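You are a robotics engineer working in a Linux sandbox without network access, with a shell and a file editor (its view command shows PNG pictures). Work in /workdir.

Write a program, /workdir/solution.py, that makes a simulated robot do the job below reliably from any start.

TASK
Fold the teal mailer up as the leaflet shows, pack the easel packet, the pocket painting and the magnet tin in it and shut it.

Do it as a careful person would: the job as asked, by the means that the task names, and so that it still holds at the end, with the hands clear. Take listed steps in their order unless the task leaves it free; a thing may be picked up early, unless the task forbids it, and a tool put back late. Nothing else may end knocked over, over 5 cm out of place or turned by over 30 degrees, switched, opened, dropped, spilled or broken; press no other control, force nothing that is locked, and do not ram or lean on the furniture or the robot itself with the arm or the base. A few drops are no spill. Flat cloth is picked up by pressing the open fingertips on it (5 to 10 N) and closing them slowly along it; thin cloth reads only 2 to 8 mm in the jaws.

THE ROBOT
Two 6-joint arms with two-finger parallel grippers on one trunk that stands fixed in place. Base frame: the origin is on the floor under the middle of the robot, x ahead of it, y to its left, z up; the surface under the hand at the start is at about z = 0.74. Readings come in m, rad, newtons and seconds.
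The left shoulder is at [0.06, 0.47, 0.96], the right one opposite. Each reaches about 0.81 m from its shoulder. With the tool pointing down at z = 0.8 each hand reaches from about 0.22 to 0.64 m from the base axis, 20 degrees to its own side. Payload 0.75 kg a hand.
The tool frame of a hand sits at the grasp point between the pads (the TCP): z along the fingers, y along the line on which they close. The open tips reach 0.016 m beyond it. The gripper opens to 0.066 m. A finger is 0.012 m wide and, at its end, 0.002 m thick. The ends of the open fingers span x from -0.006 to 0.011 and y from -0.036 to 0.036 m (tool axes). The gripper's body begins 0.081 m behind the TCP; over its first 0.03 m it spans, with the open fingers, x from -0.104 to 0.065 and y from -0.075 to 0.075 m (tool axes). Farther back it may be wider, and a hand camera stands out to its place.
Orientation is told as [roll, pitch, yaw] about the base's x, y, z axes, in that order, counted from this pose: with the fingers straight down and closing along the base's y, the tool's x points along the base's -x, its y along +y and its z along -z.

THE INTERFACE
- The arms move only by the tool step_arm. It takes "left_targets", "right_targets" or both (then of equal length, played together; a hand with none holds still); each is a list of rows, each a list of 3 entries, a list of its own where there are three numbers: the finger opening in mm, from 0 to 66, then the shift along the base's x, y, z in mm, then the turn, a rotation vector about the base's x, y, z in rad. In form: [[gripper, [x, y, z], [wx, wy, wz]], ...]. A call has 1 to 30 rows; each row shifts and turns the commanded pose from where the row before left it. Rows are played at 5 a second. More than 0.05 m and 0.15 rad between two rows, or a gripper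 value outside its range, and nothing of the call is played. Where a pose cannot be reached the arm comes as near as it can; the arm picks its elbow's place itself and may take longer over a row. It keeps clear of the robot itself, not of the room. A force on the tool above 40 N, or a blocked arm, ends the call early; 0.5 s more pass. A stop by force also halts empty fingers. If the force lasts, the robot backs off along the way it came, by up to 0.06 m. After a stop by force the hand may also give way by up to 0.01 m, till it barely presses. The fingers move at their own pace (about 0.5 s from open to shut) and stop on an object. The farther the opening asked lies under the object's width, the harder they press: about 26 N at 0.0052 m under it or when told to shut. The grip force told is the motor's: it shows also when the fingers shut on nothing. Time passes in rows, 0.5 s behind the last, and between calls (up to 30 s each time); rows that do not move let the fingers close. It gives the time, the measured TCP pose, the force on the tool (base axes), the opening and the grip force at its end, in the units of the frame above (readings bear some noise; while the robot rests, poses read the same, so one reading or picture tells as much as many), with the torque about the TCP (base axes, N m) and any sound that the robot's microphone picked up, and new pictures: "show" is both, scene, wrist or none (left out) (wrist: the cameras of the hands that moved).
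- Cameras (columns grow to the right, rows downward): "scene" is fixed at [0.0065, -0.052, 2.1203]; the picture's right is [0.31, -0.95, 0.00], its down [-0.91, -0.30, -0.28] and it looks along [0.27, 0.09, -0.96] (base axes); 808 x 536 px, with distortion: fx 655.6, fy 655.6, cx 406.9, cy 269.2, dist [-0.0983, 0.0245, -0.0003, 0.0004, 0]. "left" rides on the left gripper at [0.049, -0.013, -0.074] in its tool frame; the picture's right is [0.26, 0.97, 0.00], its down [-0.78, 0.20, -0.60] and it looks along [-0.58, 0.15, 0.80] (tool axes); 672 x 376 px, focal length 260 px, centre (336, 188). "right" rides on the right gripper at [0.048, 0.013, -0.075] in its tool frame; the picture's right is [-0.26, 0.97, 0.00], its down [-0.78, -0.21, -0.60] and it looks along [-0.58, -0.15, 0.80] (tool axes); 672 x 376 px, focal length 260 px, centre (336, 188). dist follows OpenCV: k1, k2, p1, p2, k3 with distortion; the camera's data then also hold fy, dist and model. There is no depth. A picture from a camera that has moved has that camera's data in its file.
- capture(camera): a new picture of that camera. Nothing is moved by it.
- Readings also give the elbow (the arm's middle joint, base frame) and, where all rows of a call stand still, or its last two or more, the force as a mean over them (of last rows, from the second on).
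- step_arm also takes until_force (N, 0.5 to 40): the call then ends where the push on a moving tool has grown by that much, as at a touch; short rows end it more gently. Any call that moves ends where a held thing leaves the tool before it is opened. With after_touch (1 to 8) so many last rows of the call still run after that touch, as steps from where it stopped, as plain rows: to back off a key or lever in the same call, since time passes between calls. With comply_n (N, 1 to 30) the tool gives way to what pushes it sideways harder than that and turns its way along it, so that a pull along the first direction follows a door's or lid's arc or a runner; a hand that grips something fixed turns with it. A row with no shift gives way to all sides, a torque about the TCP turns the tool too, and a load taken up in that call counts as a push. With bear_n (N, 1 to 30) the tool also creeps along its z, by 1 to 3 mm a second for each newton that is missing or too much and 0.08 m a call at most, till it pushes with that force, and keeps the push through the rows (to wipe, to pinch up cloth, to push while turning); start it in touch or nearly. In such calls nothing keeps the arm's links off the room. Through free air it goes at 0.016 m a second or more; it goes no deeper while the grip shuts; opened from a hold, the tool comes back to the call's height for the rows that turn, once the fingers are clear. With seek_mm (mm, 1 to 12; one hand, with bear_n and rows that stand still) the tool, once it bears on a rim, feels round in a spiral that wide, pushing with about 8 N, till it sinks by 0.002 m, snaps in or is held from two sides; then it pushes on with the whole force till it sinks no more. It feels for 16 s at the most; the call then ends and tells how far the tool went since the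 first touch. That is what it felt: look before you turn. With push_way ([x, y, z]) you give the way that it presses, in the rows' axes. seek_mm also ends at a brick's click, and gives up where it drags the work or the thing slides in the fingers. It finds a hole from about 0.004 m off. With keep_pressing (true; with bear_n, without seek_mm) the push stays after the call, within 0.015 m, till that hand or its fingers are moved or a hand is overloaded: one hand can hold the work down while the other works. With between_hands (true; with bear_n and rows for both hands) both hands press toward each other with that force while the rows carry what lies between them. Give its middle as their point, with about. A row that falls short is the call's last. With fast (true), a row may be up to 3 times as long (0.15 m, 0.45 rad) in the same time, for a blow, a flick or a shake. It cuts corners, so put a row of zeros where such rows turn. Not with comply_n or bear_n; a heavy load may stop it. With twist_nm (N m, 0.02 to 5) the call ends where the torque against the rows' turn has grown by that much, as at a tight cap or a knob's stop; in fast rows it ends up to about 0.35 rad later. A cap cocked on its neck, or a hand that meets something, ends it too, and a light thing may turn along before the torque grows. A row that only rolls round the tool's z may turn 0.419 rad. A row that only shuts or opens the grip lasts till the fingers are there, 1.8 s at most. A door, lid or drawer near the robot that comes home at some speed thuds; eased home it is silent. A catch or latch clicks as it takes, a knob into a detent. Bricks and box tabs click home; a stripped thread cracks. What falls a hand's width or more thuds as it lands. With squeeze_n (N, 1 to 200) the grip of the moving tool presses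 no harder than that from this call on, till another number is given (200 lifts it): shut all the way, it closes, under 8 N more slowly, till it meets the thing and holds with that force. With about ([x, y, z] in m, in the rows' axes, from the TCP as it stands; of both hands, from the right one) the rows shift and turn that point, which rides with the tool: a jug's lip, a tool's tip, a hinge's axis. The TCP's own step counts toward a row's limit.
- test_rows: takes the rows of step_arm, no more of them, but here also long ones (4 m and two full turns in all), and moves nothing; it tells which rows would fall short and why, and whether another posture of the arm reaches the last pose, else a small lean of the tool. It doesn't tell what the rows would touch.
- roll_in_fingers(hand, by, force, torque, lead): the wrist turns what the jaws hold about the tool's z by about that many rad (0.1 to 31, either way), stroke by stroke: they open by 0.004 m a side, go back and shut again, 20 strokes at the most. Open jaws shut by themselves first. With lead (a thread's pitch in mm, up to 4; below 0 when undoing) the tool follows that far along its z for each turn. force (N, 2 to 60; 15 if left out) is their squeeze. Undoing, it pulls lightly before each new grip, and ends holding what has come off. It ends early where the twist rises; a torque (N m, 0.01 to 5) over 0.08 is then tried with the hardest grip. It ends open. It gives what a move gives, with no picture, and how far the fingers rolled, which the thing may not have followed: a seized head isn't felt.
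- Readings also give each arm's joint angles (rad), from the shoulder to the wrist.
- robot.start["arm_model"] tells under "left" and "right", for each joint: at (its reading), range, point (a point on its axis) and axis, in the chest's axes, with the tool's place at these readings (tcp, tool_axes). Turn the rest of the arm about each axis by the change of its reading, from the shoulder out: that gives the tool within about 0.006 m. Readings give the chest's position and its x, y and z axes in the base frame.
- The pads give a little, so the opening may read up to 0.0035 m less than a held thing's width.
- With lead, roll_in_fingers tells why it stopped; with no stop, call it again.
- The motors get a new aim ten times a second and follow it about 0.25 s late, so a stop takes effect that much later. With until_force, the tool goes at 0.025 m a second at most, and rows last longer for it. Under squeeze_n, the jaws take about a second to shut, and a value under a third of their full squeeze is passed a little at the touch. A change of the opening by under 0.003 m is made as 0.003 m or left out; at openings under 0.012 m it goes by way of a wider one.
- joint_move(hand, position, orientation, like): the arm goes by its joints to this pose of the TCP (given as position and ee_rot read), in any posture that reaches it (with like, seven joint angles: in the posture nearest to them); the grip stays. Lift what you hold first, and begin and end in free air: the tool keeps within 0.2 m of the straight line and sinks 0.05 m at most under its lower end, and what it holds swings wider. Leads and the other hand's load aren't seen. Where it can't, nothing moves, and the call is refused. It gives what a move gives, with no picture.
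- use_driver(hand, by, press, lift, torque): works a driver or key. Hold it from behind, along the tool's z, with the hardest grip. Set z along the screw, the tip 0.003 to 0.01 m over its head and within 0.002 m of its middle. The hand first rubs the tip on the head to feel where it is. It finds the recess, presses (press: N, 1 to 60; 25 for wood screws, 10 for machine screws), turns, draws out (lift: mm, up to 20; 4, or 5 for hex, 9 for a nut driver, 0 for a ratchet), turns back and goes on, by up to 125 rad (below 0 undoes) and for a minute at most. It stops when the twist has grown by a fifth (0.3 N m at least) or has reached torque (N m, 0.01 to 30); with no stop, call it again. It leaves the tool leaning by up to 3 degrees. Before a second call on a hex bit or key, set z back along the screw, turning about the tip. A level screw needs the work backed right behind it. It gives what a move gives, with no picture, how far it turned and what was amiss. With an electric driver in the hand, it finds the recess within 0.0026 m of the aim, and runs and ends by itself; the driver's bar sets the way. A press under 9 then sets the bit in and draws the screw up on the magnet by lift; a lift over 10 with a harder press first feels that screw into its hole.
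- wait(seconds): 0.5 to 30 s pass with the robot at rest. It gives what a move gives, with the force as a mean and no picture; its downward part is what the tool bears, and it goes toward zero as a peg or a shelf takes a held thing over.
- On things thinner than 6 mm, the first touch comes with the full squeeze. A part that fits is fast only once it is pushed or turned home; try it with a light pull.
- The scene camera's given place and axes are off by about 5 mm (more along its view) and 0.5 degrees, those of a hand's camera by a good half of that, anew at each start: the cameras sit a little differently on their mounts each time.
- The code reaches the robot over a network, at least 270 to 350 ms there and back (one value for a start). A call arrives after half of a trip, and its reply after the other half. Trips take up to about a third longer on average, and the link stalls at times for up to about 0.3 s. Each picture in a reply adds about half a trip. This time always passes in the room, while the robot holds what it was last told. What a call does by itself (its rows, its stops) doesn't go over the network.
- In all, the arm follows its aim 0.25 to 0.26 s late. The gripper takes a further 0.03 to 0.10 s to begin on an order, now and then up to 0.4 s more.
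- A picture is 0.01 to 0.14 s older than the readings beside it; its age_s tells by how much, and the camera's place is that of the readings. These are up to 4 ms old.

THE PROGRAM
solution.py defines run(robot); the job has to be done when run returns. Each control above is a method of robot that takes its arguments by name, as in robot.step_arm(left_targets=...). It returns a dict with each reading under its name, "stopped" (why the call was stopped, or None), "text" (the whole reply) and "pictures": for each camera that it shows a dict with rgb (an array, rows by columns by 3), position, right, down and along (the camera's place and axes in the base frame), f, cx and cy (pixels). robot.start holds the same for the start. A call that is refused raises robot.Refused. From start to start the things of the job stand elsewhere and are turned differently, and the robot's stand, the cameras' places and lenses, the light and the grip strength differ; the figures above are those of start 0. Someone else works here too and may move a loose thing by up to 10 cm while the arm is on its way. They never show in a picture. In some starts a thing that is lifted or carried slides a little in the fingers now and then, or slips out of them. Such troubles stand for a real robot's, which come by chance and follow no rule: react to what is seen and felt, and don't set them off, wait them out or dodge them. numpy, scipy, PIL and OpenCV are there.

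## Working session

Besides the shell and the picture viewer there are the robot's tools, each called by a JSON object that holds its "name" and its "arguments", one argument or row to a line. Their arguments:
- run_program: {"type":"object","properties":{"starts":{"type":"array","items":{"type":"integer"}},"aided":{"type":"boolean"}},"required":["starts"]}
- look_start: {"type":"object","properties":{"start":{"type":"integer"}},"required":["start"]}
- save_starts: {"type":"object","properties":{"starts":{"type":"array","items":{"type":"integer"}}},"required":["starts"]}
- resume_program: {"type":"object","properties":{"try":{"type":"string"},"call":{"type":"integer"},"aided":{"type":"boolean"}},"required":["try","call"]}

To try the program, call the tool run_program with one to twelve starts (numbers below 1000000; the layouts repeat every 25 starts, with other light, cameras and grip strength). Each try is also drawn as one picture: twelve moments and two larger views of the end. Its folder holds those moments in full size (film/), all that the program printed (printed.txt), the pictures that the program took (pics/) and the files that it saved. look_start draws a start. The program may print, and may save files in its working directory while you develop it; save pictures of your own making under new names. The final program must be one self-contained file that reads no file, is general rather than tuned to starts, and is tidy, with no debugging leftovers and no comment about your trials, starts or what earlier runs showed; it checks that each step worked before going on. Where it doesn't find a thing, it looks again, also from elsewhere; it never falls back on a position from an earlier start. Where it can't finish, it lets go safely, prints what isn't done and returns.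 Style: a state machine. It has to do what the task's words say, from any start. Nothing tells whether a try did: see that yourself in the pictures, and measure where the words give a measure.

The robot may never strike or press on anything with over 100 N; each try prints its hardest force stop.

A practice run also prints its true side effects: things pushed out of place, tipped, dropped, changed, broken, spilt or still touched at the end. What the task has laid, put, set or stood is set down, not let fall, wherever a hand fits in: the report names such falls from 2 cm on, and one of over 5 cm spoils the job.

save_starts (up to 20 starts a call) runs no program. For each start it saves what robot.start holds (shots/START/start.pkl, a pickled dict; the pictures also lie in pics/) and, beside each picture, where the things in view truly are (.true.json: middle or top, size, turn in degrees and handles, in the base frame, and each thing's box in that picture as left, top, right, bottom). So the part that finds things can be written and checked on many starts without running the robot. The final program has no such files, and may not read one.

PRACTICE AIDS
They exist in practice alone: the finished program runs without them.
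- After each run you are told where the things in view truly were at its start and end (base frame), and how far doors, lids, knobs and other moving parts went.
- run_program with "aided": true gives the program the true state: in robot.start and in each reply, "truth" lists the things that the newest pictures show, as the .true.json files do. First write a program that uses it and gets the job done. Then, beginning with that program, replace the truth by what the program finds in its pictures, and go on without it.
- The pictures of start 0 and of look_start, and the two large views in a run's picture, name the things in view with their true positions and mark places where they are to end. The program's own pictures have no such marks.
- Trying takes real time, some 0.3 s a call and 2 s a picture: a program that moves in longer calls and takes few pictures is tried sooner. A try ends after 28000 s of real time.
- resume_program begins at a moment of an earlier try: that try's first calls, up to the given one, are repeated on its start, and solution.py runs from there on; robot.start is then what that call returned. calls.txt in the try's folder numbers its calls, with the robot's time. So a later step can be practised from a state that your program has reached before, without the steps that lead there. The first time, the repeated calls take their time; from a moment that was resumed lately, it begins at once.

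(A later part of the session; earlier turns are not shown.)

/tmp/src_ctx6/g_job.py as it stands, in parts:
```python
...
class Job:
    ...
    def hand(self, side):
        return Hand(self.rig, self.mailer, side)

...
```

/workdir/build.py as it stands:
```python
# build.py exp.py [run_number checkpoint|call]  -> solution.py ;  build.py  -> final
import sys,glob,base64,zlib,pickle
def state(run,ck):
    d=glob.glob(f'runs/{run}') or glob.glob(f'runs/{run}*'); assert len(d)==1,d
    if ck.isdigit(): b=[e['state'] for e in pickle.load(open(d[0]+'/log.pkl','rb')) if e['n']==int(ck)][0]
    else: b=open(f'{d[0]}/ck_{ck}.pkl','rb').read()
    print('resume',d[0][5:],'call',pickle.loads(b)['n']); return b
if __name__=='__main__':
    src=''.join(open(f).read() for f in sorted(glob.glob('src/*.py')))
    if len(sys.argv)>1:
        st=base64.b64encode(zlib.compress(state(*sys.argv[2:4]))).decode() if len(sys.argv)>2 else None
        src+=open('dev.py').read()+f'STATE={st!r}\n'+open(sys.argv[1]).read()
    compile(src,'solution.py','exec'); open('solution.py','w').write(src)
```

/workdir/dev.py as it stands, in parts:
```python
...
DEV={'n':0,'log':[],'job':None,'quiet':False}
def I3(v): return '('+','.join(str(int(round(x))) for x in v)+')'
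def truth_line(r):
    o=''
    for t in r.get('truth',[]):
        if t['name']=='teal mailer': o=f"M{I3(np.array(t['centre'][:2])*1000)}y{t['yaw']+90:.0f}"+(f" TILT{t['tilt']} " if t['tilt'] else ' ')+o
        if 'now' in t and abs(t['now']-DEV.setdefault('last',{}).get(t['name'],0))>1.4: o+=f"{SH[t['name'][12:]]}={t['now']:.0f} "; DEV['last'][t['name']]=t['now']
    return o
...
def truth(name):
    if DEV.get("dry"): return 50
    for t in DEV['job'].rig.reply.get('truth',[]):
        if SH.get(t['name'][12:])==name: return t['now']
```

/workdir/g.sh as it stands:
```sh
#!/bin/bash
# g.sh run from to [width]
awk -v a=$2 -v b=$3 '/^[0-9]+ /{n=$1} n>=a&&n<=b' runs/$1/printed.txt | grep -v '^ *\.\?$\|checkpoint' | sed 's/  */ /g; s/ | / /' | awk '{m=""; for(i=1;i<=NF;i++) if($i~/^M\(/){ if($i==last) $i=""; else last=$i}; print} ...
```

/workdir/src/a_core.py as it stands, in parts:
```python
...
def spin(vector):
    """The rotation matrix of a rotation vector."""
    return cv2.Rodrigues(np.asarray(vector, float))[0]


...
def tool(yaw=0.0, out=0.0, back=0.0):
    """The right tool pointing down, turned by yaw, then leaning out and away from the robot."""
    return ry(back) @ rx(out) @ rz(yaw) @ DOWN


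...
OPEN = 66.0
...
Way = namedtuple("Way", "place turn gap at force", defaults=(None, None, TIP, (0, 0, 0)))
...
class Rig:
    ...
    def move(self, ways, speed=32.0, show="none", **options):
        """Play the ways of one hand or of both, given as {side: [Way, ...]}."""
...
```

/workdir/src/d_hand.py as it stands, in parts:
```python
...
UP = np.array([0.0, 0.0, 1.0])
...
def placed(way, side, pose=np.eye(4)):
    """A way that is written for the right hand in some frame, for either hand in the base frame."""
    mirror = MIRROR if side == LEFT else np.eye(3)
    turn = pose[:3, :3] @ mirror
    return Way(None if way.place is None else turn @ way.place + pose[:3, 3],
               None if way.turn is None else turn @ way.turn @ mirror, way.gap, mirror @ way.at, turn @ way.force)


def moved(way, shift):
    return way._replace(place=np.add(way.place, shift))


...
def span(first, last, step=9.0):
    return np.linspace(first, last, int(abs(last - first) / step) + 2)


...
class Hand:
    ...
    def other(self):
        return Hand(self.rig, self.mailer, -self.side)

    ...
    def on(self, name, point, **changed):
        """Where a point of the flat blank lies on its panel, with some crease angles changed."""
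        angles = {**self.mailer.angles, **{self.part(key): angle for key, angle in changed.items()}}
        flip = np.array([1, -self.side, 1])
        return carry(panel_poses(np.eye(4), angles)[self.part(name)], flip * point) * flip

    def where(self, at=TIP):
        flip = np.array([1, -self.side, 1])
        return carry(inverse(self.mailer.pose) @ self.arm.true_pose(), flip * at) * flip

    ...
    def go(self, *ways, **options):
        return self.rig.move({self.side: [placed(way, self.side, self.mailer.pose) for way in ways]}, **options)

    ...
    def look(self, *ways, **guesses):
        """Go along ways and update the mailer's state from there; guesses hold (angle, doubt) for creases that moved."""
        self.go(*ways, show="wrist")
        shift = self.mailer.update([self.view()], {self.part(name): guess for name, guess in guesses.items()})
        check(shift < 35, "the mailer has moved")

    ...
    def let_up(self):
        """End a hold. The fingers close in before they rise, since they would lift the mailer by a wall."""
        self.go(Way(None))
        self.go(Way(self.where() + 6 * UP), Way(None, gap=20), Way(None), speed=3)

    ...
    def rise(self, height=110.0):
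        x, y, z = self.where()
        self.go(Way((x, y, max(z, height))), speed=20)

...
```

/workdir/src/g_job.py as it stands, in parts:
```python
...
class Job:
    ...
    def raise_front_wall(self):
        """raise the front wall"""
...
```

```bash
cd /workdir && cat dev.py && cat src/f_pack.py && ls runs | tail -14 && tail -12 solution.py | cut -c1-200
```

```text
# ======================= development harness (not part of the final program)
import pickle, base64, zlib, traceback, sys
np.set_printoptions(suppress=True,linewidth=220,precision=1)
SH={'front wall':'F','back wall':'B','lid':'Lid','tuck flap':'T','left outer wall':'LO','left wall top':'LT','left inner wall':'LI','right outer wall':'RO','right wall top':'RT','right inner wall':'RI','left front ear':'LFe','left back ear':'LBe','right front ear':'RFe','right back ear':'RBe','left lid wing':'LW','right lid wing':'RW'}
DEV={'n':0,'log':[],'job':None,'quiet':False}
def I3(v): return '('+','.join(str(int(round(x))) for x in v)+')'
def truth_line(r):
    o=''
    for t in r.get('truth',[]):
        if t['name']=='teal mailer': o=f"M{I3(np.array(t['centre'][:2])*1000)}y{t['yaw']+90:.0f}"+(f" TILT{t['tilt']} " if t['tilt'] else ' ')+o
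        if 'now' in t and abs(t['now']-DEV.setdefault('last',{}).get(t['name'],0))>1.4: o+=f"{SH[t['name'][12:]]}={t['now']:.0f} "; DEV['last'][t['name']]=t['now']
    return o
def step_name():
    f=sys._getframe(2); n='-'
    while f:
        if f.f_code.co_varnames[:1]==('hand',) or f.f_code.co_name in ('hold','back_off','find_things','look_over','withdraw'): n=f.f_code.co_name; break
        f=f.f_back
    new=n!=DEV.get('step'); DEV['step']=n; return n if new else ''
_call=Rig.call
def dev_call(self,control,**a):
    DEV['n']+=1
    r=_call(self,control,**a); job=DEV['job']; s=''
    P=np.eye(4) if job.mailer.pose is None else inverse(job.mailer.pose)
    for side,arm in self.arms.items():
        if arm.name+'_targets' in a or a.get('hand')==arm.name:
            p=carry(P@arm.true_pose(),TIP); s+=f" {arm.name[0]}{I3(p)} e{I3(p-carry(P@arm.true_pose(arm.aimed),TIP))} F{I3(arm.force)} g{arm.gap:.1f}"
    ex=[l for l in r['text'].split('\n') if not l.startswith(('left_','right_','time','chest','left joints','right joints','stops so','picture')) and l.strip()]
    if not DEV['quiet'] or r['stopped']: print(DEV['n'],step_name()+s,'|',truth_line(r),ex or '')
    DEV['log'].append(dict(n=DEV['n'],control=control,args=a,reply={**r,'pictures':{k:{**p,'rgb':cv2.imencode('.png',p['rgb'])[1]} for k,p in r['pictures'].items()}},state=snapshot()))
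    return r
Rig.call=dev_call
AB={k:''.join(w[0].upper() for w in k.split()) for k in CREASES}; AB.update(lid='Lid',flap='T')
_update=Mailer.update
def dev_update(self,views,guesses):
    if DEV.get('dry'):
        self.angles.update({k:v[0] for k,v in guesses.items()}); return 0
    DEV['log'][-1]['update']=(self.pose,dict(self.angles),set(self.locked),guesses)
    try: return _update(self,views,guesses)
    finally:
        a=self.angles; T={t['name'][12:]:t['now'] for t in DEV['job'].rig.reply.get('truth',[]) if 'now' in t}
        def tr(c): return next((f"[{v:.0f}]" for k,v in T.items() if SH[k].upper()==AB[c].upper() and abs(v-a[c])>3),'')
        q=np.mean([Sight(v).misfit(stacked(self.pose,a)) for v in views])
        print('   see',I3(self.pose[:2,3])+f"y{yaw_of(self.pose):.0f}",*[f"{AB[c]}={a[c]:.0f}"+tr(c) for c in CREASES if c in guesses or tr(c)],f'misfit {q:.2f}' if q>.15 else '')
Mailer.update=dev_update
_cal=calibrate
def calibrate(s,p):
    r=_cal(s,p); print('cal',len(s),f'miss {r[1]:.1f}',I3(r[0][:2,3])); return r
_find=find_thing
def find_thing(thing,view,plane,reach):
    if DEV.get('dry'): return 0.9,DEV['things'][thing.name]
    sc,P=_find(thing,view,plane,reach); t=[t for t in DEV['job'].rig.reply.get('truth',[]) if t['name']==thing.name]
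    print(f"   find {thing.name[:6]} {sc:.2f}",I3(P[:3,3]-[0,0,BOARD_Z+8]),f"y{yaw_of(P):.0f}",*[f"[{I3(np.array(k['centre'])*1000-[0,0,BOARD_Z])} y{k['yaw']:.0f} t{k['tilt']}]" for k in t]); return sc,P
def snapshot():
    job=DEV['job']
    return pickle.dumps(dict(n=DEV['n'],clicks=job.rig.clicks,job={**job.mailer.__dict__,**{k:v for k,v in job.__dict__.items() if k not in ('rig','mailer','left','right')}},arms={k:v.__dict__ for k,v in job.rig.arms.items()}))
def checkpoint(name):
    open(f'ck_{name}.pkl','wb').write(snapshot()); print('== checkpoint',name,'call',DEV['n'])
def wait(t): DEV['job'].rig.call('wait',seconds=t)
def _wrap(i,f):
    def g(job):
        if not job.troubles: checkpoint(f's{i}')
        print('--',f.__name__); f(job)
    g.__doc__=f.__doc__; return g
STATES=[(_wrap(i,f),c) for i,(f,c) in enumerate(STATES)]
def run(robot):
    if STATE is None: job=Job(robot)
    else:
        st=pickle.loads(zlib.decompress(base64.b64decode(STATE))); job=Job.__new__(Job); job.__dict__.update(dict(board=frame(origin=(413,-17,BOARD_Z)),places={},packed=0,troubles=0)); job.__dict__.update(st['job']); DEV['n']=st['n']
        job.mailer=Mailer()
        for k in job.mailer.__dict__: job.mailer.__dict__[k]=job.__dict__.pop(k,job.mailer.__dict__[k])
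        job.rig=Rig.__new__(Rig); job.rig.robot=robot; job.rig.reply=robot.start; job.rig.arms={}; job.rig.clicks=st.get('clicks',0)
        for k,d in st['arms'].items():
            job.rig.arms[k]=Arm.__new__(Arm); job.rig.arms[k].__dict__.update(d)
        job.left,job.right=(Hand(job.rig,job.mailer,s) for s in (LEFT,RIGHT))
    DEV['job']=job
    try: experiment(job,job.left,job.right)
    except Exception: print('CRASH',*[f'{f.name}:{f.line[:60]}' for f in traceback.extract_tb(sys.exc_info()[2])[-5:]],repr(sys.exc_info()[1]),sep='\n')
    if not DEV.get('dry'):
        checkpoint('end'); pickle.dump(DEV['log'],open('log.pkl','wb')); print(' '*2600+'.')
def truth(name):
    if DEV.get("dry"): return 50
    for t in DEV['job'].rig.reply.get('truth',[]):
        if SH.get(t['name'][12:])==name: return t['now']


# ----------------------------------------------------------------- packing

def outline_of(thing, pose):
    """Points round a thing, seen from above."""
    turns = np.arange(0, 360, 15)
    ring = np.c_[cos(turns), sin(turns), 0 * turns]
    ring = ring if thing is TIN else ring / abs(ring).max(1, keepdims=True)
    return carry(pose, ring * [thing.length / 2, thing.width / 2, 0])[:, :2]


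def box(x, y):
    return np.array([(x[0], y[0]), (x[1], y[0]), (x[1], y[1]), (x[0], y[1])], float)


class Space:
    """The part of the board that the blank and the fingers need on its way through some poses."""

    CELL, CORNER = 2.0, np.array([0.0, -800.0])

    def __init__(self, poses):
        free = np.ones((800, 450), np.uint8)
        shapes = [(pose, box((60, 110), (-185, 185))) for pose in poses[:-2]]
        shapes += [(pose, box((-35, 35), (-278, 278))) for pose in poses[-2:]]
        shapes += [(a + (b - a) * part, BLANK) for a, b in zip(poses, poses[1:]) for part in np.linspace(0, 1, 20)]
        for pose, shape in shapes:
            cv2.fillPoly(free, [self.cells(carry(pose, np.insert(shape, 2, 0, axis=1))[:, :2])], 0)
        self.distances = cv2.distanceTransform(free, cv2.DIST_L2, 5) * self.CELL

    def cells(self, points):
        return np.clip((points - self.CORNER) / self.CELL, 0, [449, 799]).astype(np.int32)

    def distance(self, points):
        columns, rows = self.cells(points).T
        return self.distances[rows, columns].min()


def free_spot(thing, pose, side, space, board, others):
    """The nearest pose on one side of the board at which a thing is out of the way."""
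    def margin(spot):
        outline = outline_of(thing, spot)
        on_board = BOARD_SIZE / 2 - abs(carry(inverse(board), np.insert(outline, 2, 0, axis=1))[:, :2])
        apart = np.linalg.norm(outline[:, None] - others, axis=2).min(initial=99)
        return min(space.distance(outline) - 22, on_board.min() - 3, apart - 35, 0)

    yaws = [yaw_of(pose)] + [90 * whole(yaw_of(pose) / 90) for whole in (np.floor, np.ceil) if thing is not TIN]
    spots = [frame(rz(yaw), (x, side * y, pose[2, 3])) for yaw in yaws for x in range(280, 571, 10) for y in range(200, 521, 10)]
    return max(spots, key=lambda spot: 50 * margin(spot) - offset(pose, spot))


def grasp_for(hand, thing, pose, leans, others, goal=None):
    """The best way to take a thing by its width, with the tool leaning along its length, and to bring it to a goal."""
    def merit(way):
        base = placed(way, hand.side, hand.mailer.pose)
        tips = base.place[:2] + np.outer([-38, 38], base.turn[:2, 1])
        apart = np.linalg.norm(tips[:, None] - others, axis=2).min(initial=20)
        swing = np.linalg.norm(spin_of(way.turn @ hand.turn().T))
        ends = [way, Way(way.place + goal_place - place, rz(goal_yaw - yaw) @ way.turn)]
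        return min(*[hand.ease(end) / 0.25 for end in ends], *[(hand.room(end) - 3) / 15 for end in ends],
                   (apart - 3) / 15, 1.0) - 0.03 * swing

    (place, yaw), (goal_place, goal_yaw) = hand.local(pose), hand.local(pose if goal is None else goal)
    way = max((Way(place - (THICK - 3) * UP, rz(yaw + turn) @ tool(0, 0, lean), OPEN)
               for turn in range(0, 360, 20 if thing is TIN else 180) for lean in leans), key=merit)
    check(hand.ease(way) > 0, f"the {thing.name} is out of reach")
    return way


def pick(hand, thing, pose, *choices):
    """Take a thing up; gives its top's pose in the tool's frame."""
    for reach in (110, 50, 50, 50):
        hand.go(*hand.via(moved(grasp_for(hand, thing, pose, *choices), 70 * UP)), show="wrist")
        score, seen = find_thing(thing, hand.view(), frame(origin=pose[:3, 3]), reach)
        check(score > thing.sure, f"the {thing.name} is not where it was seen")
        seen = frame(pose[:3, :3], seen[:3, 3]) if thing is TIN else seen
        change, pose = offset(pose, seen), seen
        if change < 15:
            break
    way = grasp_for(hand, thing, pose, *choices)
    hand.go(*hand.via(moved(way, 40 * UP)), moved(way, 25 * UP), show="wrist")
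    score, seen = find_thing(thing, hand.view(), frame(origin=pose[:3, 3]), 20)
    check(score > thing.sure - 0.1 and np.linalg.norm((seen - pose)[:3, 3]) < 6, f"the {thing.name} has moved")
    hand.go(moved(way, 10 * UP), way, speed=8)
    check(hand.where()[2] < way.place[2] + 8, f"the fingers did not get down beside the {thing.name}")
    hand.go(way._replace(gap=0), *[Way(None)] * 4, squeeze_n=14)
    held = inverse(hand.arm.true_pose()) @ pose
    held[1, 3] = 0
    hand.go(moved(way, 26 * UP)._replace(gap=0), speed=10, show="wrist")
    return in_hand(hand, thing, held)


def in_hand(hand, thing, held):
    """Check that a thing is still in the jaws, and see where."""
    check(abs(hand.arm.gap - thing.width + 1) < 5, f"the {thing.name} is not in the jaws")
    score, seen = find_thing(thing, hand.view(), hand.arm.true_pose() @ held, 30)
    return inverse(hand.arm.true_pose()) @ seen if score > thing.sure - 0.05 else held


def set_down(hand, thing, held, place, turn):
    """Lower a held thing till the middle of its underside is at a place, and let go."""
    way = Way(place, turn, 0, carry(held, -THICK * UP) * [1, -hand.side, 1])
    height = hand.where(way.at)[2] - place[2]
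    hand.go(moved(way, height * UP), moved(way, 12 * UP), moved(way, 5 * UP), moved(way, -UP), speed=14)
    hand.go(Way(None, gap=min(OPEN, thing.width + 13)), squeeze_n=200)
    hand.go(Way(hand.where() + max(height, 45) * UP), speed=14)


def set_aside(hand, thing, pose, goal, others):
    held = pick(hand, thing, pose, [0], others, goal)
    (_, yaw), (place, goal_yaw) = hand.local(hand.arm.true_pose() @ held), hand.local(goal)
    set_down(hand, thing, held, place - THICK * UP, rz(0 if thing is TIN else goal_yaw - yaw) @ hand.turn())
    hand.rise(140)


def pack(hand, thing, pose, level, others):
    """Lay a thing in the middle of the mailer, on top of what is there up to a level."""
    crosswise = thing.length > 85
    yaw, lean = (-90, -17) if crosswise else (180, -13)
    turn = tool(yaw, 0, lean)
    held = pick(hand, thing, pose, [0 if crosswise else 13], others)
    x, y, z = hand.where()
    hand.go(Way((x, min(y, -300), z)), Way((min(x, 0), min(y, -300), z)))
    hand.go(*hand.via(Way((-25, -255, z), tool(yaw - 15 * np.sign(yaw), 0, lean))))
    hand.other.look(BESIDE)
    hand.go(Way((-25, -170, 92)), Way((-25, -25, 92), turn), Way((0, 0, 92)), show="wrist")
    held = in_hand(hand, thing, held)
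    set_down(hand, thing, held, np.array([5, 0, level + (5.5 if crosswise else 0)]), turn)
    hand.go(Way((-15, 0, 105), gap=OPEN), show="wrist")
    inside = lies_inside(hand, thing, level)
    hand.go(Way((-35, -60, 110)), Way((-50, -190, 120)))
    hand.go(*hand.via(BESIDE))
    check(inside, f"the {thing.name} does not lie in the mailer")


def lies_inside(hand, thing, level):
    """Whether the hand's camera shows a thing in the mailer, clear of where the wings and the flap go."""
    score, seen = find_thing(thing, hand.view(), hand.mailer.pose @ frame(origin=(0, 0, level + THICK)), 60)
    outline = outline_of(thing, inverse(hand.mailer.pose) @ seen)
    return score > thing.sure and (outline.min(0) > (-48, -75)).all() and (outline.max(0) < (58, 75)).all()
050_start12
050_start20
050_start22
050_start5
050_start8
051_start1
051_start10
051_start12
051_start16
051_start20
051_start24
051_start3
051_start33
052_start1
def truth(name):
    if DEV.get("dry"): return 50
    for t in DEV['job'].rig.reply.get('truth',[]):
        if SH.get(t['name'][12:])==name: return t['now']
STATE='eJzFV3lYU8cWTyBERKAVNxC3qrWAPFABW6q8uRVo0QhPEdEHrRLChUSykE2WgmKBIHJBMFFBrK2oWCu8gsoTZBlarNuHirHwLG6gbKISgRZEWd7NvTdqFZC+r9/35g8mM+c3M79z5nfmXGIZu10m0IgWo7LC6EIVKxljcvg8TqhUxaJh+ptEgSqthREmkqIqb
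def experiment(job,L,R):
    L.let_up(); L.hold(3,15,tool(-90,15),60,18)
    R.look(Way((-110,-165,95),tool(0,15),OPEN))
    R.lift_edge("front_ear",(-85,-135.2),tool(0,12),48)
    R.look(Way((-120,-125,80),tool(-30,10,-5),OPEN),front_ear=(15,10))
    R.lift_edge("front",(-120,-104),tool(-90,0,-12),44)
    R.look(Way((-125,-110,70),tool(-80,5,-5),OPEN),front=(15,10),front_ear=(20,10))
```

{"name": "resume_program", "arguments": {
  "try": "051_start1",
  "call": 139,
  "aided": true
}}

```text
start 1: the program ran to its end; ended at 417 s after 19 calls; force stops 0; side effects: order box is still touched; picture: runs/053_start1/film.png
truly, at the start (base frame, m): teal mailer middle [0.382, 0.135, 0.75], turned -91.0 degrees; easel packet middle [0.504, -0.222, 0.757], turned 175.0 degrees; teal mailer inside top [0.386, 0.135, 0.752], turned -91.0 degrees; pocket painting middle [0.497, 0.423, 0.757], turned -146.0 degrees; magnet tin middle [0.398, 0.412, 0.757], turned -54.0 degrees; teal mailer right front ear middle [0.293, 0.027, 0.75], turned to -0.0 degrees (shut 90.0, open 0.0); teal mailer right outer wall middle [0.38, 0.012, 0.75], turned to 0.0 degrees (shut 90.0, open 0.0); teal mailer right wall top middle [0.38, -0.026, 0.75], turned to -0.0 degrees (shut 90.0, open 0.0); teal mailer front wall middle [0.293, 0.136, 0.75], turned to 0.0 degrees (shut 90.0, open 0.0); teal mailer right inner wall middle [0.379, -0.063, 0.75], turned to -0.0 degrees (shut 90.0, open 0.0); teal mailer left inner wall middle [0.384, 0.333, 0.75], turned to -0.0 degrees (shut 90.0, open 0.0); teal mailer left wall top middle [0.384, 0.296, 0.75], turned to -0.0 degrees (shut 90.0, open 0.0); teal mailer right back ear middle [0.467, 0.025, 0.75], turned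 to 0.0 degrees (shut 90.0, open 0.0); teal mailer left outer wall middle [0.383, 0.258, 0.75], turned to 0.0 degrees (shut 90.0, open 0.0); packing board middle [0.462, 0.134, 0.744], turned -91.0 degrees; teal mailer back wall middle [0.47, 0.134, 0.75], turned to -0.0 degrees (shut 90.0, open 0.0)
truly, at the end (base frame, m): teal mailer middle [0.412, 0.0, 0.75], turned -90.0 degrees; easel packet middle [0.534, -0.223, 0.757], turned 176.0 degrees; teal mailer inside top [0.416, 0.0, 0.752], turned -90.0 degrees; pocket painting middle [0.497, 0.423, 0.757], turned -146.0 degrees; magnet tin middle [0.398, 0.412, 0.757], turned -54.0 degrees; teal mailer right front ear middle [0.328, -0.108, 0.766], turned to 20.2 degrees (shut 90.0, open 0.0); teal mailer back wall middle [0.495, 0.0, 0.77], turned to 33.3 degrees (shut 90.0, open 0.0); teal mailer front wall middle [0.325, 0.0, 0.759], turned to 13.8 degrees (shut 90.0, open 0.0); teal mailer right outer wall middle [0.413, -0.123, 0.751], turned to 0.0 degrees (shut 90.0, open 0.0); teal mailer left back ear middle [0.48, 0.085, 0.789], turned to 89.2 degrees (shut 90.0, open 0.0); teal mailer left outer wall middle [0.412, 0.123, 0.751], turned to 0.0 degrees (shut 90.0, open 0.0); teal mailer left front ear middle [0.326, 0.109, 0.758], turned to 0.0 degrees (shut 90.0, open 0.0); packing board middle [0.462, 0.134, 0.744], turned -91.0 degrees; teal mailer lid middle [0.568, 0.001, 0.817], turned to -0.1 degrees (shut 90.0, open 0.0); teal mailer left wall top middle [0.411, 0.161, 0.751], turned to 0.0 degrees (shut 90.0, open 0.0); teal mailer right inner wall middle [0.413, -0.198, 0.751], turned to 0.0 degrees (shut 90.0, open 0.0)
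truly, parts that move: teal mailer right front ear turns from 90 (shut) to 0 (open) degrees: -0 at the start, -0 to 44.2 on the way, 20.2 at the end; teal mailer right outer wall turns from 90 (shut) to 0 (open) degrees: 0 at the start, 0 to 0 on the way, 0 at the end; teal mailer right wall top turns from 90 (shut) to 0 (open) degrees: -0 at the start, -0 to -0 on the way, -0 at the end; teal mailer front wall turns from 90 (shut) to 0 (open) degrees: 0 at the start, 0 to 33.2 on the way, 13.8 at the end; teal mailer right inner wall turns from 90 (shut) to 0 (open) degrees: -0 at the start, -0 to -0 on the way, 0 at the end; teal mailer left inner wall turns from 90 (shut) to 0 (open) degrees: -0 at the start, -0 to -0 on the way, 0 at the end; teal mailer left wall top turns from 90 (shut) to 0 (open) degrees: -0 at the start, -0 to -0 on the way, 0 at the end; teal mailer right back ear turns from 90 (shut) to 0 (open) degrees: 0 at the start, 0 to 90 on the way, 89.9 at the end
                                                                                                                                                                                                                                                                                                                                                                                                                                                                                                                                                                                                                                                                                                                                                                                                                                                                                                                                                                                                                                                                                                                                                                                                                                                                                                                                                                                                                                                         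                                                                                                                                                                                                                                                                                                                                                                                                                                                                                                                                                                                                                                                                                                                                                                                                                                                                                                                                                                                                                                                                                                                                         .
```

```bash
cd /workdir && ./g.sh 053_start1 139 200; cat pv.py ov.py | head -60
```

```text
140 - l(0,30,4) e(-3,0,1) F(-3,4,10) g59.4 M(411,-1)y0 LBe=89 B=33 RBe=90 
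141 l(-1,33,8) e(-1,4,-2) F(5,-6,-4) g19.4 
142 hold l(1,-15,21) e(-2,0,-2) F(-5,7,2) g59.6 
143 l(1,-16,4) e(-2,-1,1) F(1,0,22) g59.6 
144 - r(-108,-166,95) e(2,-1,0) F(2,2,-1) g65.5 
 see (405,1)y0 
145 r(-86,-131,17) e(-1,-2,-2) F(-1,0,2) g29.5 
146 r(-85,-130,4) e(0,-1,0) F(0,-2,11) g29.7 
147 r(-85,-119,4) e(0,2,0) F(-1,-10,2) g31.1 
148 r(-85,-105,34) e(1,-3,-3) F(-4,-12,7) g31.1  RFe=44
149 
150 r(-86,-125,41) e(0,0,-1) F(2,4,-2) g29.5  RFe=20
151 r(-120,-126,81) e(0,-1,1) F(3,3,-2) g65.5 
 see (404,1)y0 RFE=18 
152 r(-114,-106,17) e(-1,-2,-2) F(1,1,2) g29.5 
153 r(-114,-106,4) e(-1,-2,0) F(-2,-2,9) g29.5  RFe=8
154 r(-103,-106,4) e(2,-2,0) F(-9,-1,3) g31.1 
155 r(-86,-106,42) e(-1,-2,-5) F(-10,-4,2) g30.8 M(412,0)y0 RFe=38 F=33 
156 
157 r(-109,-103,49) e(-3,1,-1) F(3,5,-2) g29.5  RFe=20 F=14
158 r(-127,-111,69) e(-2,-1,-1) F(2,6,-1) g65.5 
 see (405,1)y0 F=13 RFE=21 
# pv.py run call[:cam] ... -> v/a.png
import sys,pickle,glob,cv2,numpy as np
f=sorted(glob.glob(f'/workdir/runs/{sys.argv[1]}*/log.pkl'))[0]; L={e['n']:e for e in pickle.load(open(f,'rb'))}
ims=[]
for a in sys.argv[2:]:
    n,*c=a.split(':'); P=L[int(n)]['reply']['pictures']
    for k in P:
        if c and k[0] not in c[0]: continue
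        im=P[k]['rgb'].copy(); im=cv2.imdecode(im,1) if im.ndim<3 else im
        if len(c)>1:
            x,y,w=map(int,c[1].split(',')); h=w*376//672; im=im[max(0,y-h//2):y+h//2,max(0,x-w//2):x+w//2]
        im=cv2.resize(im,(672,376),interpolation=cv2.INTER_CUBIC); cv2.putText(im,f'{n} {k}',(5,18),0,.6,(255,0,0),2); ims.append(im)
if len(ims)%2 and len(ims)>1: ims.append(ims[0]*0)
out=ims[0] if len(ims)==1 else np.vstack([np.hstack(ims[i:i+2]) for i in range(0,len(ims),2)])
cv2.imwrite('/workdir/v/a.png',out[...,::-1])
# ov.py run call[t] ... : overlay of the tracked state (next call's state) or truth (t)
exec(open('/workdir/off.py').read())
L=log(sys.argv[1]); T=truths(L); E={e['n']:e for e in L}; ims=[]
for a in sys.argv[2:]:
    n=int(a.strip('t'))
    j=arms_of(E.get(n+1,E[n]))[1]; P,A=j['pose'],j['angles']
    if 't' in a: A=T[n][1]
    ims+=[overlay(v,P,A,a) for v in views_of(E[n])]
sheet(ims)
```

```bash
cd /workdir
cat > e1.py <<'E'
def experiment(job,L,R):
    R.rise(); L.let_up(); L.rise()
    job.raise_front_wall()
E
python build.py e1.py 053 end
```

```text
resume 053_start1 call 158
```

{"name": "resume_program", "arguments": {
  "try": "053_start1",
  "call": 158,
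  "aided": true
}}

```text
start 1: the program ran to its end; ended at 517 s after 29 calls; force stops 0; side effects: none; picture: runs/054_start1/film.png
truly, at the start (base frame, m): teal mailer middle [0.382, 0.135, 0.75], turned -91.0 degrees; easel packet middle [0.504, -0.222, 0.757], turned 175.0 degrees; teal mailer inside top [0.386, 0.135, 0.752], turned -91.0 degrees; pocket painting middle [0.497, 0.423, 0.757], turned -146.0 degrees; magnet tin middle [0.398, 0.412, 0.757], turned -54.0 degrees; teal mailer right front ear middle [0.293, 0.027, 0.75], turned to -0.0 degrees (shut 90.0, open 0.0); teal mailer right outer wall middle [0.38, 0.012, 0.75], turned to 0.0 degrees (shut 90.0, open 0.0); teal mailer right wall top middle [0.38, -0.026, 0.75], turned to -0.0 degrees (shut 90.0, open 0.0); teal mailer front wall middle [0.293, 0.136, 0.75], turned to 0.0 degrees (shut 90.0, open 0.0); teal mailer right inner wall middle [0.379, -0.063, 0.75], turned to -0.0 degrees (shut 90.0, open 0.0); teal mailer left inner wall middle [0.384, 0.333, 0.75], turned to -0.0 degrees (shut 90.0, open 0.0); teal mailer left wall top middle [0.384, 0.296, 0.75], turned to -0.0 degrees (shut 90.0, open 0.0); teal mailer right back ear middle [0.467, 0.025, 0.75], turned to 0.0 degrees (shut 90.0, open 0.0); teal mailer left outer wall middle [0.383, 0.258, 0.75], turned to 0.0 degrees (shut 90.0, open 0.0); packing board middle [0.462, 0.134, 0.744], turned -91.0 degrees; teal mailer back wall middle [0.47, 0.134, 0.75], turned to -0.0 degrees (shut 90.0, open 0.0)
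truly, at the end (base frame, m): teal mailer middle [0.414, 0.001, 0.75], turned -88.0 degrees; easel packet middle [0.534, -0.223, 0.757], turned 176.0 degrees; teal mailer inside top [0.418, 0.001, 0.752], turned -88.0 degrees; pocket painting middle [0.498, 0.424, 0.757], turned -146.0 degrees; magnet tin middle [0.398, 0.412, 0.757], turned -54.0 degrees; teal mailer left front ear middle [0.35, 0.107, 0.783], turned to -11.9 degrees (shut 90.0, open 0.0); teal mailer right front ear middle [0.359, -0.11, 0.783], turned to -6.0 degrees (shut 90.0, open 0.0); teal mailer left wall top middle [0.409, 0.162, 0.751], turned to 0.5 degrees (shut 90.0, open 0.0); teal mailer left outer wall middle [0.41, 0.124, 0.75], turned to 0.0 degrees (shut 90.0, open 0.0); teal mailer left inner wall middle [0.408, 0.199, 0.751], turned to -0.0 degrees (shut 90.0, open 0.0); teal mailer right wall top middle [0.419, -0.16, 0.751], turned to 1.2 degrees (shut 90.0, open 0.0); teal mailer right outer wall middle [0.418, -0.122, 0.75], turned to 0.0 degrees (shut 90.0, open 0.0); teal mailer right inner wall middle [0.421, -0.197, 0.751], turned to 0.0 degrees (shut 90.0, open 0.0); teal mailer left back ear middle [0.48, 0.088, 0.789], turned to 89.2 degrees (shut 90.0, open 0.0); teal mailer right back ear middle [0.485, -0.082, 0.789], turned to 89.9 degrees (shut 90.0, open 0.0); teal mailer front wall middle [0.358, -0.001, 0.785], turned to 86.9 degrees (shut 90.0, open 0.0)
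truly, parts that move: teal mailer right front ear turns from 90 (shut) to 0 (open) degrees: -0 at the start, -27.6 to 44.2 on the way, -6 at the end; teal mailer right outer wall turns from 90 (shut) to 0 (open) degrees: 0 at the start, -8.1 to 0 on the way, 0 at the end; teal mailer right wall top turns from 90 (shut) to 0 (open) degrees: -0 at the start, -0 to 1.2 on the way, 1.2 at the end; teal mailer front wall turns from 90 (shut) to 0 (open) degrees: 0 at the start, 0 to 146.4 on the way, 86.9 at the end; teal mailer right inner wall turns from 90 (shut) to 0 (open) degrees: -0 at the start, -0 to -0 on the way, 0 at the end; teal mailer left inner wall turns from 90 (shut) to 0 (open) degrees: -0 at the start, -0 to -0 on the way, -0 at the end; teal mailer left wall top turns from 90 (shut) to 0 (open) degrees: -0 at the start, -0 to 0.5 on the way, 0.5 at the end; teal mailer right back ear turns from 90 (shut) to 0 (open) degrees: 0 at the start, 0 to 90 on the way, 89.9 at the end
                                                                                                                                                                                                                                                                                                                                                                                                                                                                                                                                                                                                                                                                                                                                                                                                                                                                                                                                                                                                                                                                                                                                                                                                                                                                                                                                                                                                                                              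                                                                                                                                                                                                                                                                                                                                                                                                                                                                                                                                                                                                                                                                                                                                                                                                                                                                                                                                                                                                                                                                                                                                                    .
```

```bash
cd /workdir && ./g.sh 054_start1 158 200
```

```text
159 - r(-129,-112,111) e(0,-1,1) F(0,0,-3) g65.5 M(412,0)y0 B=33 F=14 RBe=90 LBe=89 RFe=20 
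160 l(2,-14,5) e(-2,0,2) F(-5,7,6) g59.4 
161 l(0,-12,7) e(-2,2,-3) F(5,-7,-3) g19.4 
162 l(-2,-11,108) e(-2,0,-2) F(0,-1,-3) g19.4 
163 l(-67,153,135) e(-2,-2,0) F(4,-3,-1) g66.1 
 see (406,3)y1 
164 hold l(1,31,22) e(-2,1,-1) F(1,0,2) g59.9 
165 l(2,31,4) e(-1,1,1) F(2,-1,22) g59.9 
166 raise_front r(-112,-44,6) e(-2,-2,1) F(0,1,4) g29.5  F=8
167 r(-42,-38,58) e(-11,4,-1) F(-7,-5,3) g30.2  F=88
168 
169 r(-96,-70,110) e(-1,0,0) F(-4,-4,0) g65.7  F=47
 see (406,2)y1 F=48 
170 - l(1,32,4) e(-1,1,1) F(-5,7,8) g59.9 
171 l(-1,34,8) e(-2,2,-2) F(5,-5,-3) g20.0 
172 hold l(38,31,23) e(0,1,0) F(-6,6,1) g23.9 
173 l(37,31,4) e(-1,1,1) F(4,-5,18) g23.9 
174 crease_front r(-90,-45,31) e(0,-3,-2) F(0,1,2) g29.7 
175 r(-24,-22,43) e(-31,20,9) F(-18,-10,18) g32.2  TILT2 F=116 LO=2 RO=-8
176 M(415,0)y2 F=136 RFe=-2 RO=0 LO=1 LFe=-2 
177 r(-71,-61,103) e(-1,-1,-2) F(2,4,-2) g29.7  RFe=6 F=80
178 r(-65,-153,139) e(0,2,4) F(0,2,-2) g65.7 
 see (408,4)y2 F=80 LFE=-15[-1] RFE=7 
179 r(-60,-43,54) e(0,-2,-2) F(1,0,1) g29.7 
180 r(1,-35,38) e(-9,7,9) F(-11,-9,12) g30.8  F=142 RFe=-14 LFe=-13
181 M(415,1)y2 F=146 RFe=-28 LFe=-27 
182 r(-72,-58,106) e(-2,2,1) F(3,5,-1) g29.7  RFe=-6 F=87 LFe=-12
183 r(-65,-153,138) e(0,2,3) F(1,1,-2) g65.7 
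 see (408,4)y2 F=87 LFE=-15[-12] RFE=-5 
184 withdraw l(37,30,4) e(0,3,2) F(0,2,9) g23.9 
185 l(34,33,8) e(-3,3,-3) F(5,-5,-3) g20.0 M(414,1)y2 
186 l(35,35,109) e(1,2,-1) F(0,0,-2) g20.0 
187 l(-67,153,135) e(-2,-2,0) F(4,-5,-1) g65.7 
 see (408,4)y2 
```

```bash
cd /workdir; ./g.sh 052_start1 139 200; tail -22 runs/052_start1/solution.py | cut -c1-200; grep -n "side effects\|board" runs/052_start1/*.txt | cut -c1-300 | head; ls runs/052_start1
```

```text
140 - r(-119,-70,70) e(1,0,0) F(-2,-4,1) g29.5 M(411,-1)y0 LBe=89 B=33 RBe=90 
141 edge_try r(-124,-59,69) e(1,1,-1) F(-2,-4,1) g65.5 
 see (405,0)y0 F=-0 LFE=-4[0] 
down [-131.6 -44.6 0.6] (0,-1,11) F 0.0 29.5
push [-121.7 -42.2 1.2] (-10,-4,6) F 0.0 31.1
push0 [-121.4 -42.2 1.3] (-11,-5,4) F 0.0 31.1
STATE='eJzFV3lYU8cWTyBERKAVNxC3qrWAPFABW6q8uRVo0QhPEdEHrRLChUSykE2WgmKBIHJBMFFBrK2oWCu8gsoTZBlarNuHirHwLG6gbKISgRZEWd7NvTdqFZC+r9/35g8mM+c3M79z5nfmXGIZu10m0IgWo7LC6EIVKxljcvg8TqhUxaJh+ptEgSqthREmkqIqb
def edge_try(hand,turn,push,last=44,every=2,slow=6,down=3,y=-42):
    name='front'; edge,axis=np.array([-123,y,1.0]),np.array([0,1.,0]); inward,corner=np.cross(axis,UP),(3,-15,16); self=hand
    hand.look(Way((-125,-60,70),tool(-80,5,-5),OPEN),front=(0,4))
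    way=Way(self.on(name,edge,front=0),turn,30,corner); DEV['quiet']=True
    self.go(moved(way,30*UP-8*inward),moved(way,15*UP-8*inward))
    self.go(moved(way,-8*inward),moved(way,-8*inward)._replace(force=-3*UP),speed=6)
    def rep(t): print(t,np.round(self.where(corner),1),I3(self.arm.force),'F',truth('F'),round(self.arm.gap,1))
    rep('down')
    self.go(*[way._replace(force=p*inward-down*UP) for p in (2,5,push)],speed=3); rep('push')
    self.go(way._replace(force=push*inward)); rep('push0')
    shift=inward*np.clip((self.where(corner)-way.place)@inward,-3,3); arc=[]
    for angle in span(0,last,2.5):
        tilt=spin(axis*np.radians(np.interp(angle,[10,last],[0,last-30])))
        arc.append(Way(self.on(name,edge,front=angle)+shift,tilt@turn,30,corner,push*spin(axis*np.radians(angle))@inward))
    for i in range(0,len(arc),every):
        self.go(*arc[i:i+every],speed=slow); rep(i)
        if i>4 and truth('F')<1: break
    self.go(Way(arc[-1].place-22*inward,turn,30,corner),speed=8); rep('end'); return truth('F')>5
def experiment(job,L,R):
    R.go(Way((-120,-70,70),tool(-70,5,-5),30))
    edge_try(R,tool(-90,0,-12),8,every=1) or edge_try(R,tool(-90,0,-12),12,every=1)
calls.txt
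ck_end.pkl
film
film.png
log.pkl
pics
printed.txt
solution.py
```

```bash
cd /workdir && grep -v '^ *\.\?$' runs/052_start1/printed.txt | sed 's/  */ /g' | cut -c1-100 | head -50
```

```text
140 - r(-119,-70,70) e(1,0,0) F(-2,-4,1) g29.5 | M(411,-1)y0 LBe=89 B=33 RBe=90 
141 edge_try r(-124,-59,69) e(1,1,-1) F(-2,-4,1) g65.5 | M(411,-1)y0 
 see (405,0)y0 F=-0 LFE=-4[0] 
down [-131.6 -44.6 0.6] (0,-1,11) F 0.0 29.5
push [-121.7 -42.2 1.2] (-10,-4,6) F 0.0 31.1
push0 [-121.4 -42.2 1.3] (-11,-5,4) F 0.0 31.1
0 [-121. -42.3 1.2] (-12,-6,2) F 0.1 31.3
1 [-118.9 -42.9 2.5] (-6,4,-4) F 1.0 31.1
2 [-118.1 -43. 4.7] (-7,3,-5) F 2.6 31.3
3 [-117.7 -43. 8.1] (-9,2,-4) F 5.5 31.1
4 [-117.4 -43.1 10.5] (-7,2,-4) F 7.4 31.1
5 [-117.2 -43.4 12.5] (-8,2,-5) F 9.3 31.0
6 [-116.5 -43.2 15.4] (-7,0,-5) F 11.7 31.0
7 [-90.4 -54.2 22.1] (0,0,-3) F 0.0 29.5
end [-125.2 -44.5 48.1] (2,6,-2) F 0.0 29.5
 see (407,0)y1 F=-2 LFE=-4[0] 
down [-132.7 -43.1 0.7] (-2,-3,8) F 0.0 29.3
push [-112.2 -47.2 1.1] (-11,-1,2) F 0.0 31.1
push0 [-111. -47.8 1.4] (-12,-4,1) F 0.1 31.3
0 [-107.3 -48.7 1.8] (-13,-6,1) F 0.0 31.3
1 [-105.9 -49.5 3.2] (-9,-1,-4) F 0.2 31.1
2 [-104.6 -49.5 5.9] (-8,2,-4) F 1.9 31.3
3 [-104.4 -49.6 7.6] (-7,3,-3) F 3.4 31.3
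4 [-104. -49.8 10.5] (-8,0,-3) F 5.6 31.1
5 [-103.4 -50. 13.1] (-8,0,-4) F 7.9 31.0
6 [-102.9 -49.9 16.6] (-8,0,-4) F 11.0 31.0
7 [-102.2 -49.8 18.7] (-8,0,-4) F 12.7 31.0
8 [-101.6 -49.7 22.1] (-8,0,-4) F 15.5 31.0
9 [-100.2 -49.7 25.2] (-9,-1,-3) F 18.4 30.8
10 [-99.6 -49.8 26.5] (-11,-4,0) F 19.6 30.8
11 [-99.4 -49.7 27.5] (-9,-4,0) F 20.3 30.8
12 [-98.3 -49.7 29.8] (-10,-4,0) F 22.4 30.8
13 [-75. -61.1 34.6] (-3,-4,1) F 5.1 29.5
14 [-76.1 -60.1 36.1] (-4,-5,1) F 5.1 29.5
15 [-74.5 -60.5 36.8] (-3,-4,1) F 5.1 29.5
16 [-74.9 -59.9 38.5] (-3,-4,1) F 5.1 29.5
17 [-74.2 -60.1 40.4] (-3,-5,2) F 5.1 29.5
18 [-73.4 -59.1 42.8] (-4,-5,1) F 5.1 29.5
end [-124.2 -42.3 48.6] (3,6,-2) F 5.1 29.5
== checkpoint end call 179
```

```bash
cd /workdir && cat > e1.py <<'E'
def edge_try(hand,turn,push,last=44,every=2,slow=6,down=3,y=-42,hold=26,brace=0.7):
    name='front'; edge,axis=np.array([-123,y,1.0]),np.array([0,1.,0]); inward,corner=np.cross(axis,UP),(3,-15,16); self=hand
    hand.look(Way((-125,-60,70),tool(-80,5,-5),OPEN),front=(0,4))
    way=Way(self.on(name,edge,front=0),turn,30,corner); DEV['quiet']=True
    def both(a,b,**k): hand.rig.move({hand.side:[placed(w,hand.side,hand.mailer.pose) for w in a],-hand.side:[placed(w,hand.side,hand.mailer.pose) for w in b]},**k)
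    both([moved(way,30*UP-8*inward),moved(way,15*UP-8*inward)],[Way(None,force=-hold*UP)])
    self.go(moved(way,-8*inward),moved(way,-8*inward)._replace(force=-3*UP),speed=6)
    def rep(t): print(t,np.round(self.where(corner),1),I3(self.arm.force),'F',truth('F'),round(self.arm.gap,1),'holder',np.round(hand.other.where(),1),I3(hand.other.arm.force),truth_line(hand.rig.reply)[:22])
    rep('down')
    both([way._replace(force=p*push*inward-down*UP) for p in (.15,.4,.7,1)],[Way(None,force=-hold*UP-brace*p*push*inward) for p in (.15,.4,.7,1)],speed=3); rep('push')
    self.go(way._replace(force=push*inward)); rep('push0')
    shift=inward*np.clip((self.where(corner)-way.place)@inward,-3,3); arc=[]
    for angle in span(0,last,2.5):
        tilt=spin(axis*np.radians(np.interp(angle,[10,last],[0,last-30])))
        arc.append(Way(self.on(name,edge,front=angle)+shift,tilt@turn,30,corner,push*spin(axis*np.radians(angle))@inward))
    for i in range(0,len(arc),every):
        self.go(*arc[i:i+every],speed=slow); rep(i)
        if i>4 and truth('F')<1: break
    both([Way(arc[-1].place-22*inward,turn,30,corner)],[Way(None,force=-hold*UP-brace*p*push*inward) for p in (.6,.3,0)],speed=8); rep('end'); return truth('F')>5
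def experiment(job,L,R):
    R.go(Way((-120,-70,70),tool(-70,5,-5),30))
    edge_try(R,tool(-90,0,-12),15,every=2)
E
python build.py e1.py 051_start1 139
```

```text
resume 051_start1 call 139
```

{"name": "resume_program", "arguments": {
  "try": "051_start1",
  "call": 139,
  "aided": true
}}

```text
start 1: the program ran to its end; ended at 402 s after 17 calls; force stops 0; side effects: order box is still touched; picture: runs/055_start1/film.png
truly, at the start (base frame, m): teal mailer middle [0.382, 0.135, 0.75], turned -91.0 degrees; easel packet middle [0.504, -0.222, 0.757], turned 175.0 degrees; teal mailer inside top [0.386, 0.135, 0.752], turned -91.0 degrees; pocket painting middle [0.497, 0.423, 0.757], turned -146.0 degrees; magnet tin middle [0.398, 0.412, 0.757], turned -54.0 degrees; teal mailer right front ear middle [0.293, 0.027, 0.75], turned to -0.0 degrees (shut 90.0, open 0.0); teal mailer right outer wall middle [0.38, 0.012, 0.75], turned to 0.0 degrees (shut 90.0, open 0.0); teal mailer right wall top middle [0.38, -0.026, 0.75], turned to -0.0 degrees (shut 90.0, open 0.0); teal mailer front wall middle [0.293, 0.136, 0.75], turned to 0.0 degrees (shut 90.0, open 0.0); teal mailer right inner wall middle [0.379, -0.063, 0.75], turned to -0.0 degrees (shut 90.0, open 0.0); teal mailer left inner wall middle [0.384, 0.333, 0.75], turned to -0.0 degrees (shut 90.0, open 0.0); teal mailer left wall top middle [0.384, 0.296, 0.75], turned to -0.0 degrees (shut 90.0, open 0.0); teal mailer right back ear middle [0.467, 0.025, 0.75], turned to 0.0 degrees (shut 90.0, open 0.0); teal mailer left outer wall middle [0.383, 0.258, 0.75], turned to 0.0 degrees (shut 90.0, open 0.0); packing board middle [0.462, 0.134, 0.744], turned -91.0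 degrees; teal mailer back wall middle [0.47, 0.134, 0.75], turned to -0.0 degrees (shut 90.0, open 0.0)
truly, at the end (base frame, m): teal mailer middle [0.42, 0.0, 0.75], turned -86.0 degrees; easel packet middle [0.534, -0.224, 0.757], turned 176.0 degrees; teal mailer inside top [0.424, 0.0, 0.752], turned -86.0 degrees; pocket painting middle [0.497, 0.423, 0.757], turned -146.0 degrees; magnet tin middle [0.398, 0.411, 0.757], turned -54.0 degrees; teal mailer front wall middle [0.333, -0.006, 0.757], turned to 11.3 degrees (shut 90.0, open 0.0); teal mailer left outer wall middle [0.412, 0.123, 0.751], turned to 0.1 degrees (shut 90.0, open 0.0); teal mailer left back ear middle [0.483, 0.09, 0.789], turned to 89.1 degrees (shut 90.0, open 0.0); teal mailer back wall middle [0.503, 0.006, 0.77], turned to 33.7 degrees (shut 90.0, open 0.0); teal mailer right front ear middle [0.341, -0.114, 0.757], turned to 0.0 degrees (shut 90.0, open 0.0); teal mailer left front ear middle [0.327, 0.103, 0.757], turned to 0.0 degrees (shut 90.0, open 0.0); packing board middle [0.462, 0.134, 0.744], turned -91.0 degrees; teal mailer left wall top middle [0.41, 0.161, 0.751], turned to 0.1 degrees (shut 90.0, open 0.0); teal mailer right back ear middle [0.494, -0.08, 0.789], turned to 89.8 degrees (shut 90.0, open 0.0); teal mailer right outer wall middle [0.428, -0.123, 0.751], turned to 0.1 degrees (shut 90.0, open 0.0); teal mailer left inner wall middle [0.407, 0.198, 0.751], turned to 0.0 degrees (shut 90.0, open 0.0)
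truly, parts that move: teal mailer right front ear turns from 90 (shut) to 0 (open) degrees: -0 at the start, -0 to -0 on the way, 0 at the end; teal mailer right outer wall turns from 90 (shut) to 0 (open) degrees: 0 at the start, 0 to 0.2 on the way, 0.1 at the end; teal mailer right wall top turns from 90 (shut) to 0 (open) degrees: -0 at the start, -0 to -0 on the way, -0 at the end; teal mailer front wall turns from 90 (shut) to 0 (open) degrees: 0 at the start, 0 to 32 on the way, 11.3 at the end; teal mailer right inner wall turns from 90 (shut) to 0 (open) degrees: -0 at the start, -0 to -0 on the way, -0 at the end; teal mailer left inner wall turns from 90 (shut) to 0 (open) degrees: -0 at the start, -0 to -0 on the way, 0 at the end; teal mailer left wall top turns from 90 (shut) to 0 (open) degrees: -0 at the start, -0 to 0.1 on the way, 0.1 at the end; teal mailer right back ear turns from 90 (shut) to 0 (open) degrees: 0 at the start, 0 to 90 on the way, 89.8 at the end
                                                                                                                                                                                                                                                                                                                                                                                                                                                                                                                                                                                                                                                                                                                                                                                                                                                                                                                                                                                                                                                                                                                                                                                                                                                                                                                                                                                                                                                        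                                                                                                                                                                                                                                                                                                                                                                                                                                                                                                                                                                                                                                                                                                                                                                                                                                                                                                                                                                                                                                                                                                                                          .
```

```bash
cd /workdir && grep -v '^ *\.\?$' runs/055_start1/printed.txt | sed 's/  */ /g' | cut -c1-130 | head -50
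```

```text
140 - r(-120,-70,70) e(0,0,0) F(-2,-4,1) g29.5 | M(411,-1)y0 LBe=89 B=33 RBe=90 
141 edge_try r(-124,-60,70) e(1,0,0) F(-2,-4,1) g65.5 | M(411,-1)y0 
 see (405,0)y0 F=-0 LFE=-4[0] 
down [-131.4 -44.8 0.7] (-2,-5,10) F 0.0 29.3 holder [ 0.2 -32. 3.5] (3,-4,26) M(411,-1)y0 
push [-120.8 -42. 1.2] (-20,-7,6) F 0.0 32.6 holder [ -0.2 -30.9 3.8] (14,-2,27) M(411,-1)y0 
push0 [-120.4 -42.1 1.3] (-18,-2,8) F -0.0 32.8 holder [ -0.3 -31. 3.8] (16,-4,26) M(411,-1)y0 
0 [-112.3 -45.3 3.7] (-14,1,-4) F 0.2 32.2 holder [ -2.4 -32. 3.9] (11,0,22) M(417,0)y3 
2 [-108.7 -46. 9.9] (-13,2,-4) F 5.2 31.9 holder [ -3.3 -32.8 3.6] (12,1,30) M(420,0)y4 F=5 
4 [-108.4 -46.1 13.2] (-13,2,-4) F 8.0 31.7 holder [ -3.3 -32.7 3.6] (12,0,31) M(420,0)y4 F=8 
6 [-107.4 -46.2 18.5] (-12,2,-4) F 12.5 31.7 holder [ -3.3 -32.7 3.6] (12,0,31) M(420,0)y4 F=12 
8 [-106.2 -46.2 23.2] (-13,1,-3) F 16.7 31.7 holder [ -3.3 -32.7 3.6] (12,1,30) M(420,0)y4 F=17 
10 [-104.1 -45.9 28.6] (-14,-2,2) F 21.5 31.7 holder [ -3.4 -32.7 3.6] (12,0,31) M(420,0)y4 F=22 
12 [-102.8 -46. 31.5] (-15,-2,2) F 24.2 31.5 holder [ -3.4 -32.7 3.6] (12,1,29) M(420,0)y4 F=24 
14 [-100.9 -46. 35.2] (-14,-2,2) F 27.7 31.3 holder [ -3.4 -32.6 3.6] (12,0,29) M(420,0)y4 F=28 
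16 [-98.8 -45.8 38.8] (-13,-4,4) F 31.1 31.3 holder [ -3.4 -32.6 3.6] (12,1,29) M(420,0)y4 F=31 
18 [-98.1 -45.8 39.4] (-14,-3,4) F 32.0 31.3 holder [ -3.4 -32.6 3.6] (12,0,30) M(420,0)y4 
end [-125.3 -42.1 47.6] (3,5,-2) F 11.3 30.1 holder [ -3.2 -33.6 3.6] (-3,4,33) M(420,0)y4 F=11 
== checkpoint end call 156
```

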